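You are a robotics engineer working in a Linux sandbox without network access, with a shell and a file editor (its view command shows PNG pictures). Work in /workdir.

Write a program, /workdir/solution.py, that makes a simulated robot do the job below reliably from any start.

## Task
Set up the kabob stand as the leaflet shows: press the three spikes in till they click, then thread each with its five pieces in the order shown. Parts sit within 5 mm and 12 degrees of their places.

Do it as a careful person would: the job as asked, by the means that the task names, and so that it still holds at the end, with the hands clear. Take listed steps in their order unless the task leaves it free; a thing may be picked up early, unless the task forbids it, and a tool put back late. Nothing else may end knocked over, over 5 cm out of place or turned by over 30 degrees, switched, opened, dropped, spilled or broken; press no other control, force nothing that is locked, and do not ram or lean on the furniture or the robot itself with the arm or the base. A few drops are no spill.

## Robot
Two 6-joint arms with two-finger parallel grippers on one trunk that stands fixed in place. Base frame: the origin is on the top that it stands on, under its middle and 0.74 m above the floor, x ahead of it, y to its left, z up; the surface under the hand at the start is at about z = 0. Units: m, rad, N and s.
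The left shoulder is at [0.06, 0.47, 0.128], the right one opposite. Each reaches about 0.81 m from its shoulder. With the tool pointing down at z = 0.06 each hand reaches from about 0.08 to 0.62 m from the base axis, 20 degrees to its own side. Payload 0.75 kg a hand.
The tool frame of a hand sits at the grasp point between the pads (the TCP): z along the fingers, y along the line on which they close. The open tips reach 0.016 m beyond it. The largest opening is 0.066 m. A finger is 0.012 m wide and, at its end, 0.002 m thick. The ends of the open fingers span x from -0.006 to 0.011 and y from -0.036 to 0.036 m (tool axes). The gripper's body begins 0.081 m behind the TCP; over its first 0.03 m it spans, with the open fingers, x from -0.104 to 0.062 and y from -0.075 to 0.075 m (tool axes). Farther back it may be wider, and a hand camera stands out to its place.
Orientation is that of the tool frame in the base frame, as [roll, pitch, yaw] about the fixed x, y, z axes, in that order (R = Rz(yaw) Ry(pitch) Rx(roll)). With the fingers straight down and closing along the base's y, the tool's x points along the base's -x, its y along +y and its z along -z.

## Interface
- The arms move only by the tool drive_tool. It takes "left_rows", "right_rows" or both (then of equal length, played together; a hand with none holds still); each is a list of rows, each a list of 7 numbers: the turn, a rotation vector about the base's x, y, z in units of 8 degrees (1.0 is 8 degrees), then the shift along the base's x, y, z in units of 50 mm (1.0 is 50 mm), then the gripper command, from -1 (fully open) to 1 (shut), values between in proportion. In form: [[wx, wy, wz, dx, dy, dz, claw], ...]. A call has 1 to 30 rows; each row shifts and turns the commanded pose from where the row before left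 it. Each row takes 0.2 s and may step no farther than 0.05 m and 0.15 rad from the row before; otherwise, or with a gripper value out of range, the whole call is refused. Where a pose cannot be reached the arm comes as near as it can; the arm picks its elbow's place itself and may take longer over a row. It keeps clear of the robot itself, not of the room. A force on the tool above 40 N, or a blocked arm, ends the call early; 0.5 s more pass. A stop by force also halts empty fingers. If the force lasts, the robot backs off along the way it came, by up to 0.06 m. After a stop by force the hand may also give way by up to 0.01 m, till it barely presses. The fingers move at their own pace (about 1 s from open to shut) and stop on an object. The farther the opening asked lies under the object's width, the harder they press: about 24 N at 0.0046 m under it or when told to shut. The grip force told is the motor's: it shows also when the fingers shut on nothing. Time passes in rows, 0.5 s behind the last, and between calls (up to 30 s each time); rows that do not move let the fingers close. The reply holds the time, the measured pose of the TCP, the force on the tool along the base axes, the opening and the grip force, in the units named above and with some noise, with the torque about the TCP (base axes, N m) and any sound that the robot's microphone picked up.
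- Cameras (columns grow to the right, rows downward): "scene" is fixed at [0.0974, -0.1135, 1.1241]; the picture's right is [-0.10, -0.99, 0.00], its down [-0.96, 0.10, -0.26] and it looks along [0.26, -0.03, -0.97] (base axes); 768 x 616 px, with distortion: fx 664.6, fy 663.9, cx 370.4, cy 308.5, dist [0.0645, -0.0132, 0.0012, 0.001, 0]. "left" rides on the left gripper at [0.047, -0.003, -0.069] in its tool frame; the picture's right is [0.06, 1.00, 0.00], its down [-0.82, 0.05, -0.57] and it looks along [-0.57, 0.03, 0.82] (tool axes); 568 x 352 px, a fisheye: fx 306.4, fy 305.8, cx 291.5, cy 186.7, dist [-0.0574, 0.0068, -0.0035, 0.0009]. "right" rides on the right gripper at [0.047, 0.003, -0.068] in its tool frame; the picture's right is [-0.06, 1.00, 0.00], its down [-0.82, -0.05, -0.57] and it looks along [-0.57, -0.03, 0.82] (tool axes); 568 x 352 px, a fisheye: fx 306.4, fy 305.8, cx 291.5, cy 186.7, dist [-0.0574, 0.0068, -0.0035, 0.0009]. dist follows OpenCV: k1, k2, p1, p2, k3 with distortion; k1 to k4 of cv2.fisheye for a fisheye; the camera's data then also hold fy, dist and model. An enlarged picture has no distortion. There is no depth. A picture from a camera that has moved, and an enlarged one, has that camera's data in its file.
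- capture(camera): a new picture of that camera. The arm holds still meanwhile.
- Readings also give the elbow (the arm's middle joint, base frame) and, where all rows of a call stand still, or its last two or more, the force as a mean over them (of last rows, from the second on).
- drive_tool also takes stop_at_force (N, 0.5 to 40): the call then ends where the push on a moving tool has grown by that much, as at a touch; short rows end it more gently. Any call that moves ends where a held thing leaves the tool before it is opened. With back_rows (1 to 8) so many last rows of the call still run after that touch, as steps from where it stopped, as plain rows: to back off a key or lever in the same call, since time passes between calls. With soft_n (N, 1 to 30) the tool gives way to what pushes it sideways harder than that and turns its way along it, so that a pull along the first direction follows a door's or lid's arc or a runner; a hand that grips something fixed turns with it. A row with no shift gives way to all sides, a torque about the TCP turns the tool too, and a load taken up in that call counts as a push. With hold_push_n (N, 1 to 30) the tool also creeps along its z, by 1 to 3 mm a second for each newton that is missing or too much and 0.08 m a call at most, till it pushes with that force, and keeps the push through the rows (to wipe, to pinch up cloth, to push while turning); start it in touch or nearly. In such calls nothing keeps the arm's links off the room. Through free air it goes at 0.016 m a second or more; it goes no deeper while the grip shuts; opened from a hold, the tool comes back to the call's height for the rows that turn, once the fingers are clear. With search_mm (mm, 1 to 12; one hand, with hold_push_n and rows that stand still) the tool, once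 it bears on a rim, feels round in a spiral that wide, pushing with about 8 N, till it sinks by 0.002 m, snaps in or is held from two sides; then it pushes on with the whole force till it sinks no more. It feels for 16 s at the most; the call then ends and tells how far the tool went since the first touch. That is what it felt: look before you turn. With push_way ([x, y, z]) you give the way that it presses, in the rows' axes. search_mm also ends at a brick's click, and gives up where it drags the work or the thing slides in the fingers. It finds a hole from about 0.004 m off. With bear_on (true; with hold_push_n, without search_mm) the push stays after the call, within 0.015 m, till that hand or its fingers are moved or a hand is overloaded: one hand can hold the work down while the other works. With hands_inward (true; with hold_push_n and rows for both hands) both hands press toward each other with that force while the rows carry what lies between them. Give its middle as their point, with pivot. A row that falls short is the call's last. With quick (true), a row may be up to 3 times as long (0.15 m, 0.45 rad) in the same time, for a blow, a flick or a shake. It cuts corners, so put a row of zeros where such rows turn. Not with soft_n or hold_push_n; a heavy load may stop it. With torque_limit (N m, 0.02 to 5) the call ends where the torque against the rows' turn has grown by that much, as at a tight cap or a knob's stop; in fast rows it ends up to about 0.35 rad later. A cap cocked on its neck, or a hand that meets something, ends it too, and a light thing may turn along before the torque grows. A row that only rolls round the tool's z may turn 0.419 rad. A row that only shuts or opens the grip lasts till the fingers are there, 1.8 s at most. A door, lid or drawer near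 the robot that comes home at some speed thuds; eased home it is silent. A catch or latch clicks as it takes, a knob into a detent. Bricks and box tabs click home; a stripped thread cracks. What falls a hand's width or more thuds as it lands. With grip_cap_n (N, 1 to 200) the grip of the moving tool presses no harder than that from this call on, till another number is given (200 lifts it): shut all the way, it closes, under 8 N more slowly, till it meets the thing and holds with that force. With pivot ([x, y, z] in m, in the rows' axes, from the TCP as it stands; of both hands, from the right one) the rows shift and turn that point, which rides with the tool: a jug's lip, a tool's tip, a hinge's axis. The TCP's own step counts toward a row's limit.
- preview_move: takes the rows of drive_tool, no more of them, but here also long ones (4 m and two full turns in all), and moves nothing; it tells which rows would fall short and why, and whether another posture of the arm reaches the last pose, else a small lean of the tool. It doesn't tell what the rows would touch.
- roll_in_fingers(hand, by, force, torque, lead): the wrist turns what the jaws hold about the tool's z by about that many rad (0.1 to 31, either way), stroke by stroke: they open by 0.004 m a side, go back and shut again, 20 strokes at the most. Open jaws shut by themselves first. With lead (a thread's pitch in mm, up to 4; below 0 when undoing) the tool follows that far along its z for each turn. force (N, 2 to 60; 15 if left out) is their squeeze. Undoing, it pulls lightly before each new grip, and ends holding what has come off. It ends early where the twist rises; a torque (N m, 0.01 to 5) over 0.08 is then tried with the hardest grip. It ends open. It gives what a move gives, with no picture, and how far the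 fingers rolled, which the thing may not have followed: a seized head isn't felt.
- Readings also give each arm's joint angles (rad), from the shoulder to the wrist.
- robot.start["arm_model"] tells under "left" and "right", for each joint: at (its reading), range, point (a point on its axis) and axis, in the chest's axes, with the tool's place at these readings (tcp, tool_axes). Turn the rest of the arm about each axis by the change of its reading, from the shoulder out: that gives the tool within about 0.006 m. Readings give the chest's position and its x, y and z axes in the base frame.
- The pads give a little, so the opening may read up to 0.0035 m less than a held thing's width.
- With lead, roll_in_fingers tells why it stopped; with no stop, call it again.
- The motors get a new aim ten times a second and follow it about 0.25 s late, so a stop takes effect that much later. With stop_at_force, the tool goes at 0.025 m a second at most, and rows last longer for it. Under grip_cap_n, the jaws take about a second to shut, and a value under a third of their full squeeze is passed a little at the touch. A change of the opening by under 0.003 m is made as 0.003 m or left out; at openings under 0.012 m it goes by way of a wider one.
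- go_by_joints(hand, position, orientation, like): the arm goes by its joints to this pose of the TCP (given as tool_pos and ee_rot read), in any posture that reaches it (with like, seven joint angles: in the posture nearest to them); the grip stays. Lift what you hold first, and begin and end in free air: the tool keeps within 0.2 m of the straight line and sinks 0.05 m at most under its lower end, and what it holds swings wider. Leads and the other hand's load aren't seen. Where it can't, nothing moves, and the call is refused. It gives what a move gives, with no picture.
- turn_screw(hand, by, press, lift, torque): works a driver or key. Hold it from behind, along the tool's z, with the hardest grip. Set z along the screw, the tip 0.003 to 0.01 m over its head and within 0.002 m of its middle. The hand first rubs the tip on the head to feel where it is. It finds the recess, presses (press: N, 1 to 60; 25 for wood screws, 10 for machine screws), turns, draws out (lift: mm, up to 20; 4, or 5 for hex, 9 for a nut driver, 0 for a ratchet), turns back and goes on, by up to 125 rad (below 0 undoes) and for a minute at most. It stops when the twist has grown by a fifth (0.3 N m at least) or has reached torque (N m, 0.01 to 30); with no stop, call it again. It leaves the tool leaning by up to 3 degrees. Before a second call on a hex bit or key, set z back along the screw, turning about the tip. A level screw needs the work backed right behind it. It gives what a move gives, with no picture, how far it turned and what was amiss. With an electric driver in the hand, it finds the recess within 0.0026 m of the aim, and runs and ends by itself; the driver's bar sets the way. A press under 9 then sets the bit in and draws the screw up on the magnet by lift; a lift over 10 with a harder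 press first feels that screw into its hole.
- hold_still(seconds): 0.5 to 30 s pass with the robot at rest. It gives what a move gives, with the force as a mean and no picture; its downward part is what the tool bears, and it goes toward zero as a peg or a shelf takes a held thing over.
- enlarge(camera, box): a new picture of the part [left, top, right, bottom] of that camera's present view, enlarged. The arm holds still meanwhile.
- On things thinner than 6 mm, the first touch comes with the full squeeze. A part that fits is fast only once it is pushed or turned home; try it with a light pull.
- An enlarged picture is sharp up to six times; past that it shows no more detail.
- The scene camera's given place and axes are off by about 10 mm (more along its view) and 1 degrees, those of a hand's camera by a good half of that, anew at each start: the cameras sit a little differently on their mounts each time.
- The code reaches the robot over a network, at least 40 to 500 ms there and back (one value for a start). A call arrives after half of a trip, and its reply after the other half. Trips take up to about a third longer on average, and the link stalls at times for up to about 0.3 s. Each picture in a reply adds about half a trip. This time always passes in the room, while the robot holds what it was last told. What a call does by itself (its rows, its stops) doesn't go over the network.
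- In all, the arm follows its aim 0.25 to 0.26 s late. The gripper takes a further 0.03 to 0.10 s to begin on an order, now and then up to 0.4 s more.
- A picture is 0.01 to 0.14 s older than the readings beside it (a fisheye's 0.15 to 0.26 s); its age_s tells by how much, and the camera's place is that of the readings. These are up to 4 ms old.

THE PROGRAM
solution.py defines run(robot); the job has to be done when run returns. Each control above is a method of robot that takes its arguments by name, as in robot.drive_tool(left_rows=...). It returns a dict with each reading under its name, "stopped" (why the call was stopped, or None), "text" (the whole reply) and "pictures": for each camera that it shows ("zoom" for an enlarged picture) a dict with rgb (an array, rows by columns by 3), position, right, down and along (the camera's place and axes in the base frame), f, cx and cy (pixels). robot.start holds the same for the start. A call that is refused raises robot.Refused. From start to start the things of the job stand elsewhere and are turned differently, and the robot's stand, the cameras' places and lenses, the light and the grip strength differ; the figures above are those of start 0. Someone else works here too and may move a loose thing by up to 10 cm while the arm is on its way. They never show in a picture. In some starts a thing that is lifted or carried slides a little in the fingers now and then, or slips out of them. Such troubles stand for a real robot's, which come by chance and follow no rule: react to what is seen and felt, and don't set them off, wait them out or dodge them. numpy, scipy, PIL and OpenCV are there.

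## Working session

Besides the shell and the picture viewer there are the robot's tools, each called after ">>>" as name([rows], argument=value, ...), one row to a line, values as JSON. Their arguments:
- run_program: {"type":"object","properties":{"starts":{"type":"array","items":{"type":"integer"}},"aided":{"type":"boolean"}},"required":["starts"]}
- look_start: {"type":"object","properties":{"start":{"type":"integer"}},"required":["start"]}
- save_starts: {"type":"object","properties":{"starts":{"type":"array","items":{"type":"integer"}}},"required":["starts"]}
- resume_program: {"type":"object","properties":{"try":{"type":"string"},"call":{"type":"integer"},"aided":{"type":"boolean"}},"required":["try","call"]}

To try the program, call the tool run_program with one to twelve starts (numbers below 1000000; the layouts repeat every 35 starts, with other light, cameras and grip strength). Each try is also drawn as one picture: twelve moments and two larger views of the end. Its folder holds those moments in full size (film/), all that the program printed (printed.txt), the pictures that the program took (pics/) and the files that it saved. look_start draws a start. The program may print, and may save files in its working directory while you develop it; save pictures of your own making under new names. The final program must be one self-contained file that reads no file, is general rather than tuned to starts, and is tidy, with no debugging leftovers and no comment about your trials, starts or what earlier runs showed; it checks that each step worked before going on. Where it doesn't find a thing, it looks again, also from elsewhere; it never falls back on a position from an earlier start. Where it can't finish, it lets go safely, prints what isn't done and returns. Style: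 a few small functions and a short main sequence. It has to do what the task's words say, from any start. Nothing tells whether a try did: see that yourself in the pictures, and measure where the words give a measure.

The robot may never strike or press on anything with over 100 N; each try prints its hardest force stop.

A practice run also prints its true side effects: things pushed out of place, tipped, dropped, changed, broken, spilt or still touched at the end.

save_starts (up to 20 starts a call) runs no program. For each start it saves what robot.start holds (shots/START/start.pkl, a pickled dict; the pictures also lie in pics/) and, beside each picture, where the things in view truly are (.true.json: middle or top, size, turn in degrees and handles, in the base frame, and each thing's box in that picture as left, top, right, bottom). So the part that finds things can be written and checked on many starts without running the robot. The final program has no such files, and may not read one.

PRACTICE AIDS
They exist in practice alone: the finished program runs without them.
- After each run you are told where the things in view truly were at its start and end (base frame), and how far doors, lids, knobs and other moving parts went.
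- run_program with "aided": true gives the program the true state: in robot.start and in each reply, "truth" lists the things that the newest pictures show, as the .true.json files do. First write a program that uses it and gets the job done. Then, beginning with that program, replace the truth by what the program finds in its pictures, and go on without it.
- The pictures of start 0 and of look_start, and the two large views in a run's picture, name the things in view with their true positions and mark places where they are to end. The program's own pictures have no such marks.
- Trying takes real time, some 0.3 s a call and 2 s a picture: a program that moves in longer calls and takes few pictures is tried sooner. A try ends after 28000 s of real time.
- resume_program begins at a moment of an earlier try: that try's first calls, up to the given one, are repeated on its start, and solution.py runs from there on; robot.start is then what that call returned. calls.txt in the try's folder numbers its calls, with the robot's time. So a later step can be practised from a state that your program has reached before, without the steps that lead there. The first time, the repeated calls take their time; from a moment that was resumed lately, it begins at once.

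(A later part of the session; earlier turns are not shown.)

>>> run_program(starts=[5])

```text
start 5: the program ran to its end; ended at 1736 s after 1255 calls; force stops 0; side effects: none; picture: runs/026_start5/film.png
truly, at the start (base frame, m): iron drip pan middle [0.314, -0.066, 0.013], turned -92.0 degrees; zucchini wheel middle [0.438, -0.313, 0.014], turned -97.0 degrees; beef meatball middle [0.398, 0.107, 0.016], turned 75.0 degrees; red onion wheel middle [0.149, -0.114, 0.009], turned 50.0 degrees; paneer cube middle [0.537, 0.245, 0.013], turned 61.0 degrees; yellow tomato middle [0.444, -0.54, 0.015], turned -176.0 degrees; red onion wheel middle [0.34, -0.385, 0.013], turned -88.0 degrees; paneer cube middle [0.206, 0.196, 0.025], turned 60.0 degrees; yellow tomato middle [0.608, -0.414, 0.015], turned 148.0 degrees; zucchini wheel middle [0.441, -0.151, 0.01], turned -82.0 degrees; beef meatball middle [0.37, 0.245, 0.028], turned -88.0 degrees; zucchini wheel middle [0.257, -0.35, 0.014], turned -72.0 degrees; beef meatball middle [0.129, 0.338, 0.017], turned 29.0 degrees; red onion wheel middle [0.286, -0.456, 0.013], turned -50.0 degrees; paneer cube middle [0.338, 0.314, 0.025], turned 91.0 degrees; yellow tomato middle [0.182, -0.236, 0.015], turned 96.0 degrees
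truly, at the end (base frame, m): iron drip pan middle [0.314, -0.066, 0.013], turned -92.0 degrees; zucchini wheel middle [0.438, -0.313, 0.014], turned -97.0 degrees; beef meatball middle [0.311, -0.145, 0.065], turned 24.0 degrees; red onion wheel middle [0.149, -0.114, 0.009], turned 50.0 degrees; paneer cube middle [0.149, 0.004, 0.013], turned 11.0 degrees; yellow tomato middle [0.444, -0.54, 0.015], turned -176.0 degrees; red onion wheel middle [0.313, -0.065, 0.038], turned -160.0 degrees; paneer cube middle [0.313, -0.067, 0.059], turned -1.0 degrees; yellow tomato middle [0.608, -0.414, 0.015], turned 148.0 degrees; zucchini wheel middle [0.316, 0.014, 0.039], turned -174.0 degrees; beef meatball middle [0.178, -0.057, 0.017], turned -153.0 degrees; zucchini wheel middle [0.31, -0.145, 0.039], turned -89.0 degrees; beef meatball middle [0.117, 0.123, 0.017], turned 20.0 degrees; red onion wheel middle [0.286, -0.456, 0.013], turned -50.0 degrees; paneer cube middle [0.331, 0.318, 0.025], turned 92.0 degrees; yellow tomato middle [0.182, -0.236, 0.015], turned 96.0 degrees
the fingers met something beside the spike; looking again
the right hand's way down is blocked
the zucchini is not on its spike; looking again
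the right hand's way down is blocked
the onion is not on its spike; looking again
the meatball cannot be brought to its spike
the meatball is not on its spike; looking again
the fingers met something beside the meatball
the meatball is not on its spike; looking again
the left hand's way down is blocked
the meatball is not on its spike; looking again
the left hand's way down is blocked
the meatball is not on its spike; looking again
the left hand's way down is blocked
the meatball is not on its spike; looking again
the left hand's way down is blocked
stopped: the meatball is not on its spike
not done at the right socket: onion, paneer, tomato
not done at the middle socket: tomato, zucchini, meatball
not done at the left socket: meatball, onion, paneer, tomato
```

```bash
cd /workdir && ls src dev runs | head -100 && wc -l src/* && cat runs/026_start5/printed.txt | head -60
```

```text
dev:
a.png
b.png
base.py
bright.py
camfit.py
camfit2.py
cat.py
col2.py
colors.py
crops.py
eval1.py
eval2.py
eval3.py
eval4.py
eval5.py
eval6.py
eval7.py
exp1.py
exp2.py
exp3.py
exp4.py
exp5.py
exp6.py
full.py
ident.py
ident2.py
last.py
leaf.py
load.py
m0.png
m1.png
m2.png
mont.py
ortho.py
plan1.py
restore.py
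sp1.py
t.py
t2.py
tilted.py
tips.py
truths.py
undef.py
v1.py

runs:
002_start1
004_start0
005_start0
006_start0
006_start10
006_start2
007_start0
007_start21
007_start4
007_start9
008_start0
008_start11
008_start21
008_start4
009_start0
009_start21
010_start0
011_start0
012_start0
013_start0
014_start0
015_start11
015_start21
015_start29
015_start3
015_start34
015_start5
016_start5
017_start11
017_start21
017_start29
017_start3
017_start34
018_start0
019_start0
020_start0
021_start0
022_start0
023_start0
024_start0
025_start0
026_start5

src:
05_dbg.py
10_geometry.py
20_view.py
25_spike.py
26_pieces.py
27_leaflet.py
30_arm.py
40_calib.py
50_table.py
    2 src/05_dbg.py
   90 src/10_geometry.py
  186 src/20_view.py
   43 src/25_spike.py
  114 src/26_pieces.py
   23 src/27_leaflet.py
  202 src/30_arm.py
   83 src/40_calib.py
  120 src/50_table.py
  168 src/55_plan.py
  227 src/60_steps.py
  127 src/70_job.py
   17 src/90_main.py
 1402 total
the fingers met something beside the spike; looking again
the right hand's way down is blocked
the zucchini is not on its spike; looking again
the right hand's way down is blocked
the onion is not on its spike; looking again
the meatball cannot be brought to its spike
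the meatball is not on its spike; looking again
the fingers met something beside the meatball
the meatball is not on its spike; looking again
the left hand's way down is blocked
the meatball is not on its spike; looking again
the left hand's way down is blocked
the meatball is not on its spike; looking again
the left hand's way down is blocked
the meatball is not on its spike; looking again
the left hand's way down is blocked
stopped: the meatball is not on its spike
not done at the right socket: onion, paneer, tomato
not done at the middle socket: tomato, zucchini, meatball
not done at the left socket: meatball, onion, paneer, tomato
```

```bash
cd /workdir && cat src/10_geometry.py src/30_arm.py
```

```text
from collections import namedtuple
from itertools import islice, product

import cv2
import numpy as np
from numpy.linalg import inv, norm
from scipy.optimize import least_squares
from scipy.spatial.transform import Rotation

UP = np.array([0.0, 0.0, 1.0])
SOCKET_Z, SOCKET_R, SOCKET_GAP = 0.026, 0.0108, 0.08
PAN_SIZE, SEATED_Z = (0.26, 0.13, 0.022), 0.029
COLLAR_R, SHAFT_R, SPIKE_LENGTH, RACK_GAP, RACK_Z = 0.013, 0.003, 0.148, 0.07, 0.036
OPEN, FINGER_END, HAND_LENGTH = 0.066, 0.016, 0.2
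LEAFLET_SIZE, LEAFLET_LEAN = (0.43, 0.31), 0.49
LINK, REACH, TRAVEL_X, TRAVEL_Z = 0.303, 0.595, 0.55, 0.245


class Trouble(Exception):
    """A step did not work."""


# ---------------------------------------------------------------- geometry

def unit(v):
    return v / np.maximum(norm(v, axis=-1, keepdims=True), 1e-9)


def wrap(angle, period=2 * np.pi):
    return (angle + period / 2) % period - period / 2


def bearing(v):
    return np.arctan2(v[1], v[0])


def level(angle):
    return np.array([np.cos(angle), np.sin(angle), 0.0])


def pose(p=(0, 0, 0), R=np.eye(3)):
    T = np.eye(4)
    T[:3, :3], T[:3, 3] = R, p
    return T


def turn(vector):
    return cv2.Rodrigues(np.array(vector, float))[0]


def turn_between(A, B):
    """Rotation vector that takes the axes of pose A to those of pose B."""
    return Rotation.from_matrix(B[:3, :3] @ A[:3, :3].T).as_rotvec()


def hinge(point, vector):
    return pose(point - turn(vector) @ point, turn(vector))


def at(T, points):
    return np.asarray(points) @ T[:3, :3].T + T[:3, 3]


def nudged(T, x):
    return pose(T[:3, 3] + x[:3], turn(x[3:]) @ T[:3, :3])


def moved(T, shift):
    return pose(shift) @ T


def attitude(heading, tilt, roll=0.0):
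    """Tool axes with the fingers leaning from straight down toward the heading."""
    return Rotation.from_euler("ZYX", [heading, -tilt, roll]).as_matrix() @ np.diag([-1.0, 1, -1])


def angles_of(T):
    return Rotation.from_matrix(T[:3, :3] @ np.diag([-1.0, 1, -1])).as_euler("ZYX") * [1, -1, 1]


def circle(radius, z=0.0, count=48):
    a = np.arange(count) * 2 * np.pi / count
    return np.c_[radius * np.cos(a), radius * np.sin(a), np.full(count, z)]


def lattice(size, step):
    """Points that fill a box round the origin."""
    return np.array(list(product(*(np.linspace(-s / 2, s / 2, int(np.ceil(s / step)) + 1) for s in size))))




# ---------------------------------------------------------------- the arms

FINGER = np.array([[0.007, -0.001, 0.017], [-0.007, -0.001, 0.017], [0.007, 0.003, 0.017], [-0.017, -0.001, -0.05],
                   [0.02, -0.001, -0.05], [0.02, 0.04, -0.05], [0.02, 0.06, -0.07], [-0.02, -0.001, -0.08]])


class Arm:
    """One arm, moved and read in true poses: its readings are mended by a fitted error model."""

    def __init__(self, robot, name):
        self.robot, self.name, self.opening, self.clicked = robot, name, OPEN, False
        self.model = robot.start["arm_model"][name]
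        self.chest = np.array(robot.start["chest position"])
        self.shoulder = self.chest + self.model["point"][1]
        self.errors = np.zeros(12)  # six joint offsets, then the camera's shift and turn on its mount
        self.take(robot.start)
        self.aim = self.told  # the commanded pose
        self.lens = robot.start["pictures"][name]
        self.mount = inv(self.told) @ camera_pose(self.lens)
        self.woods = [wood_colour(self.lens["rgb"])]

    def take(self, reply):
        self.reply = reply
        self.clicked |= any(sound in reply["text"].partition("heard")[2] for sound in ("snap", "click"))
        self.width, self.force = reply[self.name + "_width"], np.array(reply[self.name + "_wrist_force"])
        self.force = np.array(reply.get(self.name + "_mean force", self.force))
        self.told = pose(reply[self.name + "_tool_pos"],
                         Rotation.from_euler("xyz", reply[self.name + "_ee_rot"]).as_matrix())
        self.joints, T = [], np.eye(4)
        for j in (0, 1, 3, 4, 5, 6):
            point, axis = self.chest + self.model["point"][j], np.array(self.model["axis"][j])
            self.joints.append((at(T, point), T[:3, :3] @ axis))
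            T = T @ hinge(point, axis * (reply[self.name + "_joint angles"][j] - self.model["at"][j]))

    def bend(self, joints):
        T = np.eye(4)
        for (point, axis), offset in zip(joints, self.errors):
            T = T @ hinge(point, axis * offset)
        return T

    def true_camera(self, joints, told):
        return self.bend(joints) @ told @ pose(self.errors[6:9], turn(self.errors[9:]))

    @property
    def tool(self):
        return self.bend(self.joints) @ self.told

    def enlarge(self, box):
        picture = self.robot.enlarge(camera=self.name, box=[float(b) for b in box])["pictures"]["zoom"]
        if box[2] - box[0] > 200 and self.told[2, 3] > 0.22 and self.width > 0.05:
            self.woods.append(wood_colour(picture["rgb"]))
        view = View(picture, np.median(self.woods[-5:], 0))
        view.joints = self.joints
        view.T = self.true_camera(self.joints, view.told)
        for side in (1, -1):
            view.hide(at(self.tool, (FINGER + [0, self.width / 2, 0]) * [1, side, 1]))
        return view

    def look(self, points, margin):
        """An enlarged picture of these points and a margin (m) round them."""
        X = at(inv(self.true_camera(self.joints, self.told @ self.mount)), np.reshape(points, (-1, 3)))
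        off_axis = np.arctan2(norm(X[:, :2], axis=1), X[:, 2])[:, None]
        q = unit(X[:, :2]) * off_axis * self.lens["f"] + [self.lens["cx"], self.lens["cy"]]
        size, pad = np.array(self.lens["rgb"].shape[1::-1]), margin / norm(X, axis=1)[:, None] * self.lens["f"]
        return self.enlarge(np.r_[np.clip((q - pad).min(0), 0, size - 40), np.clip((q + pad).max(0), 40, size)])

    def drive(self, path, pace=0.04, rest=0, slack=True, **options):
        """Go through these poses, at most `pace` a row. Gives the reason if the robot stopped early.

        With slack the command keeps its lead over the tool; without, it is set to the poses themselves."""
        bend, claw = self.bend(self.joints), float(np.clip(1 - 2 * self.opening / OPEN, -1, 1))
        rows, last = [], self.tool if slack else bend @ self.aim
        for T in path:
            shift, spin = T[:3, 3] - last[:3, 3], turn_between(last, T) @ bend[:3, :3]
            n = int(max(norm(shift) / pace, norm(spin) / min(0.14, 5 * pace))) + 1
            rows += [[*map(float, np.r_[spin / np.radians(8), shift / 0.05] / n), claw]] * n
            self.aim, last = nudged(self.aim, np.r_[shift, spin]), T
        rows += [[0.0] * 6 + [claw]] * rest
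        for k in range(0, len(rows), 30):
            self.take(self.robot.drive_tool(**{self.name + "_rows": rows[k:k + 30]}, **options))
            if self.reply["stopped"]:
                self.aim = self.told
                return self.reply["stopped"]
        return None

    def unload(self):
        """Take the command back to where the tool is, so that it presses on nothing."""
        self.drive([self.tool], 0.015, slack=False)

    def settle(self, T, within=0.001, tries=6):
        """Close in on a pose, sideways above all; friction holds the arm back, so it takes some goes."""
        for _ in range(tries):
            miss = norm((T - self.tool)[:3, 3] * [1, 1, min(0.15 + 100 * within, 1)])
            if miss < within and norm(turn_between(self.tool, T)) < 0.012 + 3 * within or self.drive([T], 0.02):
                return

    def lower(self, T, step):
        """Come straight down to a pose in corrected steps. False where something holds the hand up."""
        for _ in range(30):
            left = self.tool[2, 3] - T[2, 3]
            if left < 0.001 + 0.06 * step:
                return True
            if self.drive([moved(T, UP * max(left - step, 0))], 0.015) or self.aim[2, 3] < self.told[2, 3] - 0.008:
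                break
        self.unload()
        return False

    def grip(self, opening, cap=None):
        self.opening = opening
        self.drive([], rest=3 if cap else 1, **({"grip_cap_n": cap} if cap else {}))

    def forearm(self, T):
        """Where elbow and wrist are with the tool at a pose."""
        wrist = at(T, [0, 0, -HAND_LENGTH]) - self.shoulder
        rise = np.arctan2(wrist[2], norm(wrist[:2])) + np.arccos(min(norm(wrist) / (2 * LINK), 1))
        return self.shoulder + [LINK * (level(bearing(wrist)) * np.cos(rise) + UP * np.sin(rise)), wrist]

    def leeway(self, T):
        """How far (m, roughly) a pose lies within what reach, wrist and the room behind the elbow allow."""
        elbow, wrist = self.forearm(T) - self.shoulder
        way = level(bearing(wrist))
        sticks_out = (0.98 * elbow @ way - 0.2 * elbow[2]) * way[1] * np.sign(self.shoulder[1])
        return min(REACH - norm(wrist), 0.1 - sticks_out, 0.2 * (2.1 - np.arccos(unit(wrist - elbow) @ T[:3, 2])),
                   wrist @ level(bearing(T[:3, 3] - self.shoulder)) - 0.1)

    def polar(self, T):
        d = T[:3, 3] - self.shoulder
        heading, tilt, roll = angles_of(T)
        return np.array([bearing(d), norm(d[:2]), T[2, 3], wrap(heading - bearing(d)), tilt, roll])

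    def from_polar(self, x):
        """The pose for polar values, shifted radially and if need be leant until the arm can take it."""
        for ease in np.arange(0, 1.1, 0.1):
            R = attitude(x[0] + x[3] * (1 - ease), x[4] + (0.4 - x[4]) * ease, x[5] * (1 - ease))
            for k in range(60 + int(200 * ease)):
                T = pose(self.shoulder * [1, 1, 0] + (x[1] + 0.002 * k * (-1) ** k) * level(x[0]) + x[2] * UP, R)
                if self.leeway(T) > 0:
                    return T
        raise Trouble(f"the {self.name} arm cannot take a pose")

    @property
    def safe_z(self):
        return TRAVEL_Z + 0.025 * (self.opening == 0)

    def above(self, T):
        """The pose over T from which the hand may swing anywhere."""
        x = self.polar(T)
        x[1:3] = min(x[1], (TRAVEL_X - self.shoulder[0]) / max(np.cos(x[0]), 0.1)), max(x[2], self.safe_z)
        return self.from_polar(x)

    def swing(self, A, B):
        """Poses on an arc round the shoulder, from A to B."""
        a, b = self.polar(A), self.polar(B)
        n = int(np.max(abs(b - a) / [0.06, 0.035, 0.035, 0.07, 0.1, 0.1])) + 1
        return [self.from_polar(a + (b - a) * k / n) for k in range(1, n + 1)]

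    def go(self, T, within=0.02):
        path = self.swing(self.tool, T)
        if self.drive(path, rest=1):
            raise Trouble(f"the {self.name} arm was stopped on its way: {self.reply['stopped']}")
        self.settle(path[-1], within, tries=4)

    def rise(self):
        if self.tool[2, 3] < self.safe_z - 0.015:
            self.go(self.above(self.tool), 0.012)

    def travel(self, T, within=0.02):
        self.rise()
        if T[2, 3] < self.safe_z - 0.015:
            self.go(self.above(T), 0.008)
        self.go(T, within)

    def park(self):
        rest = pose([0.25, 0.95 * self.shoulder[1], 0.28], attitude(0, 0))
        if norm((self.tool - rest)[:3, 3]) > 0.025:
            self.travel(rest)

    def face(self, target, swing=0.0, back=0.11, z=TRAVEL_Z, spin=0.0):
        """Go to a place from which the target lies in the free part of the camera's picture."""
        d = target - self.shoulder
        wish = np.array([min(norm(d[:2]), 0.62) - back, 0.5 * swing])
        places = product(np.arange(0.15, 0.53, 0.01), np.arange(-0.4, 0.41, 0.05))
        for radius, aside in sorted(places, key=lambda p: norm([p[0], 0.5 * p[1]] - wish)):
            place = self.shoulder * [1, 1, 0] + radius * level(bearing(d) + aside) + z * UP
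            ahead = unit(target - place)
            side = unit(np.cross(level(bearing(d)), ahead))
            T = pose(place, np.c_[np.cross(side, ahead), side, ahead] @ turn(spin * UP) @ turn([0, 0.2, 0]))
            if self.leeway(T) > 0 and place[0] < TRAVEL_X and norm(place[:2]) > 0.17:
                return self.travel(T)
        raise Trouble(f"the {self.name} arm found no place to look from")


def turn_to(arms, arm):
    """Clear the way for one arm."""
    for other in arms:
        if other is not arm:
            other.park()
    return arm
```

```bash
cd /workdir && cat src/50_table.py src/55_plan.py
```

```text
# ---------------------------------------------------------------- what stands where

OUTER, MIDDLE = ("zucchini", "meatball", "onion", "paneer", "tomato"), ("onion", "paneer", "tomato", "zucchini", "meatball")
LAYERS = (OUTER, MIDDLE, OUTER)  # per spike from the bottom up, as on the leaflet
CLOUD = {kind: np.r_[body[::3], body[::6] * [0.5, 0.5, 1], body[:96:3] * [1, 1, 0]] for kind, body in BODY.items()}
CLOUD["paneer"] = lattice(2 * BODY["paneer"][-1], 0.01)
CLOUD["spike"] = np.concatenate([circle(COLLAR_R, 0, 12)] + [circle(SHAFT_R, z, 4) for z in np.linspace(0, SPIKE_LENGTH, 19)])
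# per view: direction inward from the shoulder, distance from it, lean of the hand
SURVEY_VIEWS = [(0.1, 0.2, -0.25), (1.1, 0.22, -0.25), (1.3, 0.28, 0.1), (1.1, 0.42, 0.35), (0.55, 0.42, 0.35),
                (0.7, 0.28, 0.1), (0, 0.28, 0.1), (0, 0.42, 0.35)]


class Thing:
    """A piece or a spike at its pose, with how clearly it was seen."""

    def __init__(self, kind, T, score=1.0):
        self.kind, self.T, self.score = kind, T, score
        self.seen_by, self.view, self.axis_known = None, None, True

    @property
    def place(self):
        return self.T[:3, 3]

    @property
    def cloud(self):
        return at(self.T, CLOUD[self.kind])


class Table:
    """The pan with what is on it, the loose things, and the fixtures that the hands keep clear of."""

    def __init__(self, arms, pan):
        self.arms, self.pan = arms, pan
        self.stacks, self.pieces, self.spikes, self.spots = [[], [], []], [], [], []
        posts = [(np.zeros(3), 0.03, 0.4), (np.zeros(3), 0.06, 0.03)]
        posts += [(arm.shoulder * [1, 1, 0], *size) for arm in arms for size in ((0.105, 0.03), (0.075, 0.18))]
        self.fixtures = np.concatenate([foot + circle(radius, z, 32) for foot, radius, height in posts
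                                        for z in np.arange(height, 0, -0.02)])

    def seat(self, index, layer):
        """Where the piece of this layer belongs; layer -1 is the spike."""
        heights = [2 * half_height(kind) for kind in LAYERS[index][:layer + 1]]
        z = SEATED_Z + sum(heights) - sum(heights[-1:]) / 2
        return pose(socket_row(self.pan)[index] + (z - SOCKET_Z) * UP, turn(self.pan[2] * UP))

    def stack(self, index):
        return [Thing(kind, self.seat(index, k - 1)) for k, kind in enumerate(self.stacks[index])]

    def obstacles(self, but=None):
        rim = lattice((*PAN_SIZE[:2], 0), 0.008)
        rim = rim[(abs(rim[:, :2]) > np.array(PAN_SIZE[:2]) / 2 - 0.01).any(1)]
        pan = [at(pose([*self.pan[:2], PAN_SIZE[2]], turn(self.pan[2] * UP)), rim)]
        pan += [socket + circle(0.013, 0, 12) for socket in socket_row(self.pan)]
        things = self.pieces + self.spikes + [thing for index in range(3) for thing in self.stack(index)]
        return np.concatenate([self.fixtures] + pan + [thing.cloud for thing in things if thing is not but])

    def hide_stacks(self, view):
        for index in range(3):
            for thing in self.stack(index)[1:]:
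                view.hide(thing.cloud)
        return view


def look_round(arms, shift=0.0):
    """Pictures of the whole table from both hands."""
    views = []
    for arm in arms:
        turn_to(arms, arm).grip(OPEN)
        for inward, radius, lean in SURVEY_VIEWS:
            way = -(inward + shift) * np.sign(arm.shoulder[1])
            arm.travel(arm.from_polar([way, radius + 0.1 * shift, 0.29, 0, lean, 0]))
            views.append(arm.enlarge([74, 0, 494, 190]))
    return views


def spot_pieces(view, kind, half):
    """Pieces of a kind in a picture, each as (agreement, pose)."""
    yaws = (0, 0.5, 1) if kind == "paneer" else (0,)
    found = [best_fit(view, kind, [pose(place, turn(UP * yaw)) for yaw in yaws], spread=(0.009, 0.2))
             for place in blobs(view, kind, view.on_level(np.array(view.free.shape[::-1]) / 2, 0), half)]
    return [(agreement, pose(view.on_level(view.pixels(T[:3, 3]), half_height(kind) + 0.006), T[:3, :3]))
            for T, agreement in found]


def note_pieces(table, views, half=0.42):
    """Update the loose pieces: of each kind the clearest, as many as are not threaded yet."""
    found = [Thing(kind, T, agreement) for view in map(table.hide_stacks, views) for kind in BODY
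             for agreement, T in spot_pieces(view, kind, half) if agreement > 0.3]
    for piece in table.pieces:
        piece.score *= 0.3 if any(view.shows(piece.cloud).all() for view in views) else 1
    found, table.pieces = found + table.pieces, []
    for piece in sorted(found, key=lambda p: -p.score):
        known = [p.kind for p in table.pieces] + sum(table.stacks, [])
        if known.count(piece.kind) < 3 and all(norm((piece.place - p.place)[:2]) > 0.03 for p in table.pieces):
            table.pieces.append(piece)


def note_fixtures(table, views):
    """Find the leaflet, the rack and its spikes."""
    face = lattice((*LEAFLET_SIZE, 0), 0.014) + [0, LEAFLET_SIZE[1] / 2, 0]
    leaflet = leaflet_points(find_leaflet(views, table.pan), face[:, 0], face[:, 1])
    row, score = find_row(views, np.array([0.15, table.pan[1], RACK_Z]), 0.55, collar_score, RACK_GAP, 0.004)
    if score < 0.15:
        raise Trouble("the rack with the spikes is not seen")
    rack = at(pose(row.mean(0) - 0.003 * UP, turn(row_pose(row)[2] * UP)), lattice((0.21, 0.05, 0), 0.01))
    table.fixtures = np.r_[table.fixtures, leaflet, leaflet[::3] + [0.08, 0, 0], rack]
    table.spikes = [Thing("spike", pose(place)) for place in row]


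def bare_spots(views):
    """Places between the two arms where the worktop itself shows."""
    spots = lattice((0.3, 0.48, 0), 0.03) + [0.27, 0, 0]
    discs = spots[:, None] + np.r_[circle(0.015, 0, 8), circle(0.035, 0, 16)]
    offs = []
    for view in views:
        off = (sample(colours(view.rgb), view.pixels(discs)) - wood_colour(view.rgb)) * [1, 1, 0.15]
        offs.append(np.where(view.shows(discs), norm(off, axis=2), 1))
    return spots[np.min(offs, 0).max(1) < 0.09]


# ---------------------------------------------------------------- choosing poses that touch nothing

# one half of the hand as boxes in tool axes (x, y, z from; x, y, z to); a finger's y counts from its pad
FINGER_BOXES = np.array([[-0.007, 0, 0, 0.007, 0.008, 0.016], [-0.011, 0, -0.02, 0.011, 0.017, 0],
                         [-0.018, 0, -0.05, 0.018, 0.032, -0.02], [-0.022, 0, -0.081, 0.022, 0.045, -0.05]])
BODY_BOXES = np.array([[-0.022, 0, -0.16, 0.022, 0.075, -0.081], [-0.104, 0, -0.16, -0.02, 0.022, -0.104],
                       [0.02, 0, -0.11, 0.062, 0.015, -0.062], [-0.035, 0, -0.24, 0.035, 0.04, -0.16]])
BODY_CORNERS = np.array([corner for box in BODY_BOXES for corner in product(box[::3], (-box[4], box[4]), box[2::3])])
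FINGER_TIP = np.array([0.006, 0, FINGER_END])
Plan = namedtuple("Plan", "cost arm tool frame direct")
MARGIN, LOW_CLUTTER, SIDE_WALL = 0.003, 0.022, 0.615


def opening_for(kind):
    return 0.024 if kind == "spike" else 2 * BODY[kind][:, 0].max() + 0.013


def hold_of(kind, lean, height=0.006):
    """The tool's pose in the frame of a thing that it holds; the finger tips stay above a piece's underside."""
    R = attitude(0, lean)
    if kind == "spike":
        return pose([0.003, 0, height] - R @ FINGER_TIP, R)
    T = pose(R @ [0, 0, -0.006], R)
    return moved(T, UP * max(0.003 - half_height(kind) - at(T, FINGER_TIP * [np.sign(lean), 1, 1])[2], 0))


def room(arm, T, opening, points):
    """The least gap, up to 15 mm, between the hand and forearm at a pose and anything else."""
    boxes = np.r_[FINGER_BOXES + np.tile([0, opening / 2, 0], 2), BODY_BOXES]
    X = at(inv(T), points)
    X[:, 1] = abs(X[:, 1])
    X = X[(X[:, 1] < 0.095) & (abs(X[:, 0] + 0.02) < 0.1) & (X[:, 2] < 0.035)][:, None]
    hand = norm(np.maximum(np.maximum(boxes[:, :3] - X, X - boxes[:, 3:]), 0), axis=2).min(initial=0.015)
    elbow, wrist = arm.forearm(T)
    tall = points[points[:, 2] > 0.1] - wrist
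    along = np.clip(tall @ (elbow - wrist) / LINK ** 2, 0, 0.7)
    forearm = norm(tall - np.outer(along, elbow - wrist), axis=1).min(initial=1) - 0.04
    corners = at(T, BODY_CORNERS)
    wall = max(SIDE_WALL, abs(T[1, 3]) + 0.065) - abs(corners[:, 1]).max()
    return min(hand, forearm, wall, corners[:, 2].min() - LOW_CLUTTER)


def ranked(arm, options, opening, points, top):
    """Of (cost, pose, ...) options, the best first, those to which the hand can come straight down from a height."""
    rated = []
    for cost, T, *rest in options:
        summit = moved(T, UP * max(top - T[2, 3], 0.06))
        leeway = min(arm.leeway(T), arm.leeway(summit))
        gap = room(arm, T, opening, points) if leeway > 0 else 0
        if gap > MARGIN:
            cost += 0.004 / gap + 0.004 / (leeway + 0.004) + 0.2 * arm.polar(T)[3] ** 2
            rated.append((cost, T, summit, *rest))
    for cost, T, summit, *rest in sorted(rated, key=lambda r: r[0]):
        way = [moved(T, UP * z) for z in np.arange(0.015, summit[2, 3] - T[2, 3], 0.02)]
        if all(room(arm, P, opening, points) > MARGIN for P in way + arm.swing(summit, arm.above(summit))):
            yield cost, T, *rest


def best(arm, options, opening, points, top=0.0):
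    return next(ranked(arm, options, opening, points, top), None)


def headings(kind, frame):
    """A thing's frame turned about its axis in all ways that look the same."""
    count = 4 if kind == "paneer" else 36
    return [frame @ pose(R=turn(UP * 2 * np.pi * k / count)) for k in range(count)]


def unevenness(view, G, opening, z):
    """How much the colour varies where the fingers come down: a rim or an edge may be there."""
    patch = lattice((0.024, 0.024, 0), 0.004) + [0, opening / 2 + 0.008, 0.008]
    spots = np.array([at(G, patch * [1, side, 1]) * [1, 1, 0] + z * UP for side in (1, -1)])
    seen = view.shows(spots)
    return sum(norm(hue[ok][:, :2].std(0)) if ok.sum() > 9 else 0.1 for hue, ok in zip(sample(view.hue, view.pixels(spots)), seen))


def grasps(thing, frame, hold):
    """Options (cost, tool pose, the frame turned to suit) for taking a thing from above."""
    opening, floor = opening_for(thing.kind), thing.cloud[:, 2].min()
    tips = lattice((0.012, opening + 0.004, 0), 1) + FINGER_END * UP
    for way in (frame, frame @ pose(R=turn([np.pi, 0, 0])))[:1 if thing.kind == "spike" else 2]:
        for P in headings(thing.kind, way):
            G = P @ hold
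            if G[2, 2] < -0.5 and abs(G[2, 1]) < 0.35:
                cost = 3 * abs(G[2, 1]) + (8 * unevenness(thing.view, G, opening, floor + 0.004) if thing.view else 0)
                yield cost, moved(G, UP * max(floor + 0.003 - at(G, tips)[:, 2].min(), 0)), P


def plan_take(table, arm, thing, frame, hold):
    top = thing.place[2] + SPIKE_LENGTH + 0.03 if thing.kind == "spike" else 0
    return best(arm, grasps(thing, frame, hold), opening_for(thing.kind), table.obstacles(thing), top)


def plan_put(table, arm, thing, seats, hold):
    """The best (cost, tool pose, seat) at which to let a thing go; a piece may slide the last bit."""
    drops = (0,) if thing.kind == "spike" else (0.002, 0.01, 0.018, 0.028, 0.04)
    options = [(40 * drop, moved(P @ hold, drop * UP), P) for P in seats for drop in drops]
    return best(arm, options, opening_for(thing.kind), table.obstacles(thing), SEATED_Z + SPIKE_LENGTH + (0.03 if thing.kind == "spike" else 0.055))


def plan_puts(table, thing, seat):
    """All (cost, arm, hold) with which a thing could be brought home to its seat."""
    spike, found = thing.kind == "spike", []
    for arm, lean in product(table.arms, (0.72, 0.8, 0.9, 1.0) if spike else (0.35, 0.44, 0.52, 0.6, 0.7, 0.82, 0.96)):
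        put = plan_put(table, arm, thing, headings(thing.kind, seat), hold_of(thing.kind, lean, 0.002))
        for height in ((0.007, 0.02) if spike else (0,)) if put else ():
            found.append((put[0] + 20 * height + abs(lean - (0.8 if spike else 0.48)), arm, hold_of(thing.kind, lean, height)))
    return sorted(found, key=lambda f: f[0])


def plan_direct(table, thing, puts):
    """The best plan for taking a thing so that it can go straight to its seat."""
    plans = []
    for cost, arm, hold in puts:
        take = plan_take(table, arm, thing, thing.T, hold) if all(cost + 0.5 < plan.cost for plan in plans) else None
        if take:
            plans.append(Plan(cost + take[0], arm, *take[1:], True))
    return min(plans, key=lambda plan: plan.cost, default=None)


def resting_frame(piece):
    """The frame whose z stays up when a piece is set down elsewhere."""
    if piece.T[2, 2] < 0.7 and piece.kind in BALLS:
        return pose(piece.place)
    ways = [piece.T @ pose(R=turn(level(a * np.pi / 2) * np.pi / 2)) for a in range(4 * (piece.kind == "paneer"))]
    return max(ways + [piece.T], key=lambda T: T[2, 2])


def plan_set_down(table, piece, plan, puts):
    """A tool pose that sets a piece, taken by this plan, on the worktop such that one of the puts can follow."""
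    arm, points, options, H = plan.arm, table.obstacles(piece), [], inv(plan.tool) @ piece.T
    for spot in table.spots:
        gap = norm((points - spot)[:, :2], axis=1).min()
        for angle in np.arange(-1.2, 1.3, 0.4) + bearing(spot - arm.shoulder) if gap > 0.04 else ():
            T = pose(spot, turn(angle * UP)) @ inv(plan.frame) @ plan.tool
            options.append((0.05 / gap + 3 * abs(spot[1] - table.pan[1]), moved(T, -UP * at(T @ H, CLOUD[piece.kind])[:, 2].min())))
    for _, T in islice(ranked(arm, options, opening_for(piece.kind), points, 0), 40):
        if not piece.axis_known or plan_direct(table, Thing(piece.kind, T @ H), puts):
            return T
    return None


def plan_relay(table, piece, puts):
    """The best plan for taking a piece to a better place on the worktop."""
    takes = [(arm, lean, plan_take(table, arm, piece, resting_frame(piece), hold_of(piece.kind, lean)))
             for arm in table.arms for lean in (0.2, 0.35, 0.52, 0.7, 0.0, -0.25, -0.5)]
    plans = sorted([Plan(take[0] + 0.5 * abs(lean - 0.25), arm, *take[1:], False) for arm, lean, take in takes if take],
                   key=lambda plan: plan.cost)
    return next((plan for plan in plans if plan_set_down(table, piece, plan, puts) is not None), None)


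def plan_piece(table, piece, puts):
    return piece.axis_known and plan_direct(table, piece, puts) or plan_relay(table, piece, puts)


def plan_spike(table, index):
    """(plan, spike, socket): straight to the socket if an arm reaches both, else to a free one on the way."""
    sockets = socket_row(table.pan)
    standing = [[spike for spike in table.spikes if norm((spike.place - socket)[:2]) < 0.02] for socket in sockets]
    for goal in sorted(range(3), key=lambda k: abs(k - index)):
        if goal == index or not table.stacks[goal] and not standing[goal]:
            puts = plan_puts(table, table.spikes[0], table.seat(goal, -1))
            plans = [(plan_direct(table, spike, puts), spike, goal) for spike in standing[goal] or table.spikes]
            if any(plan for plan, _, _ in plans):
                return min((p for p in plans if p[0]), key=lambda p: p[0].cost - 5 * (p[1] in sum(standing, [])))
    raise Trouble("no arm can bring a spike to the pan")
```

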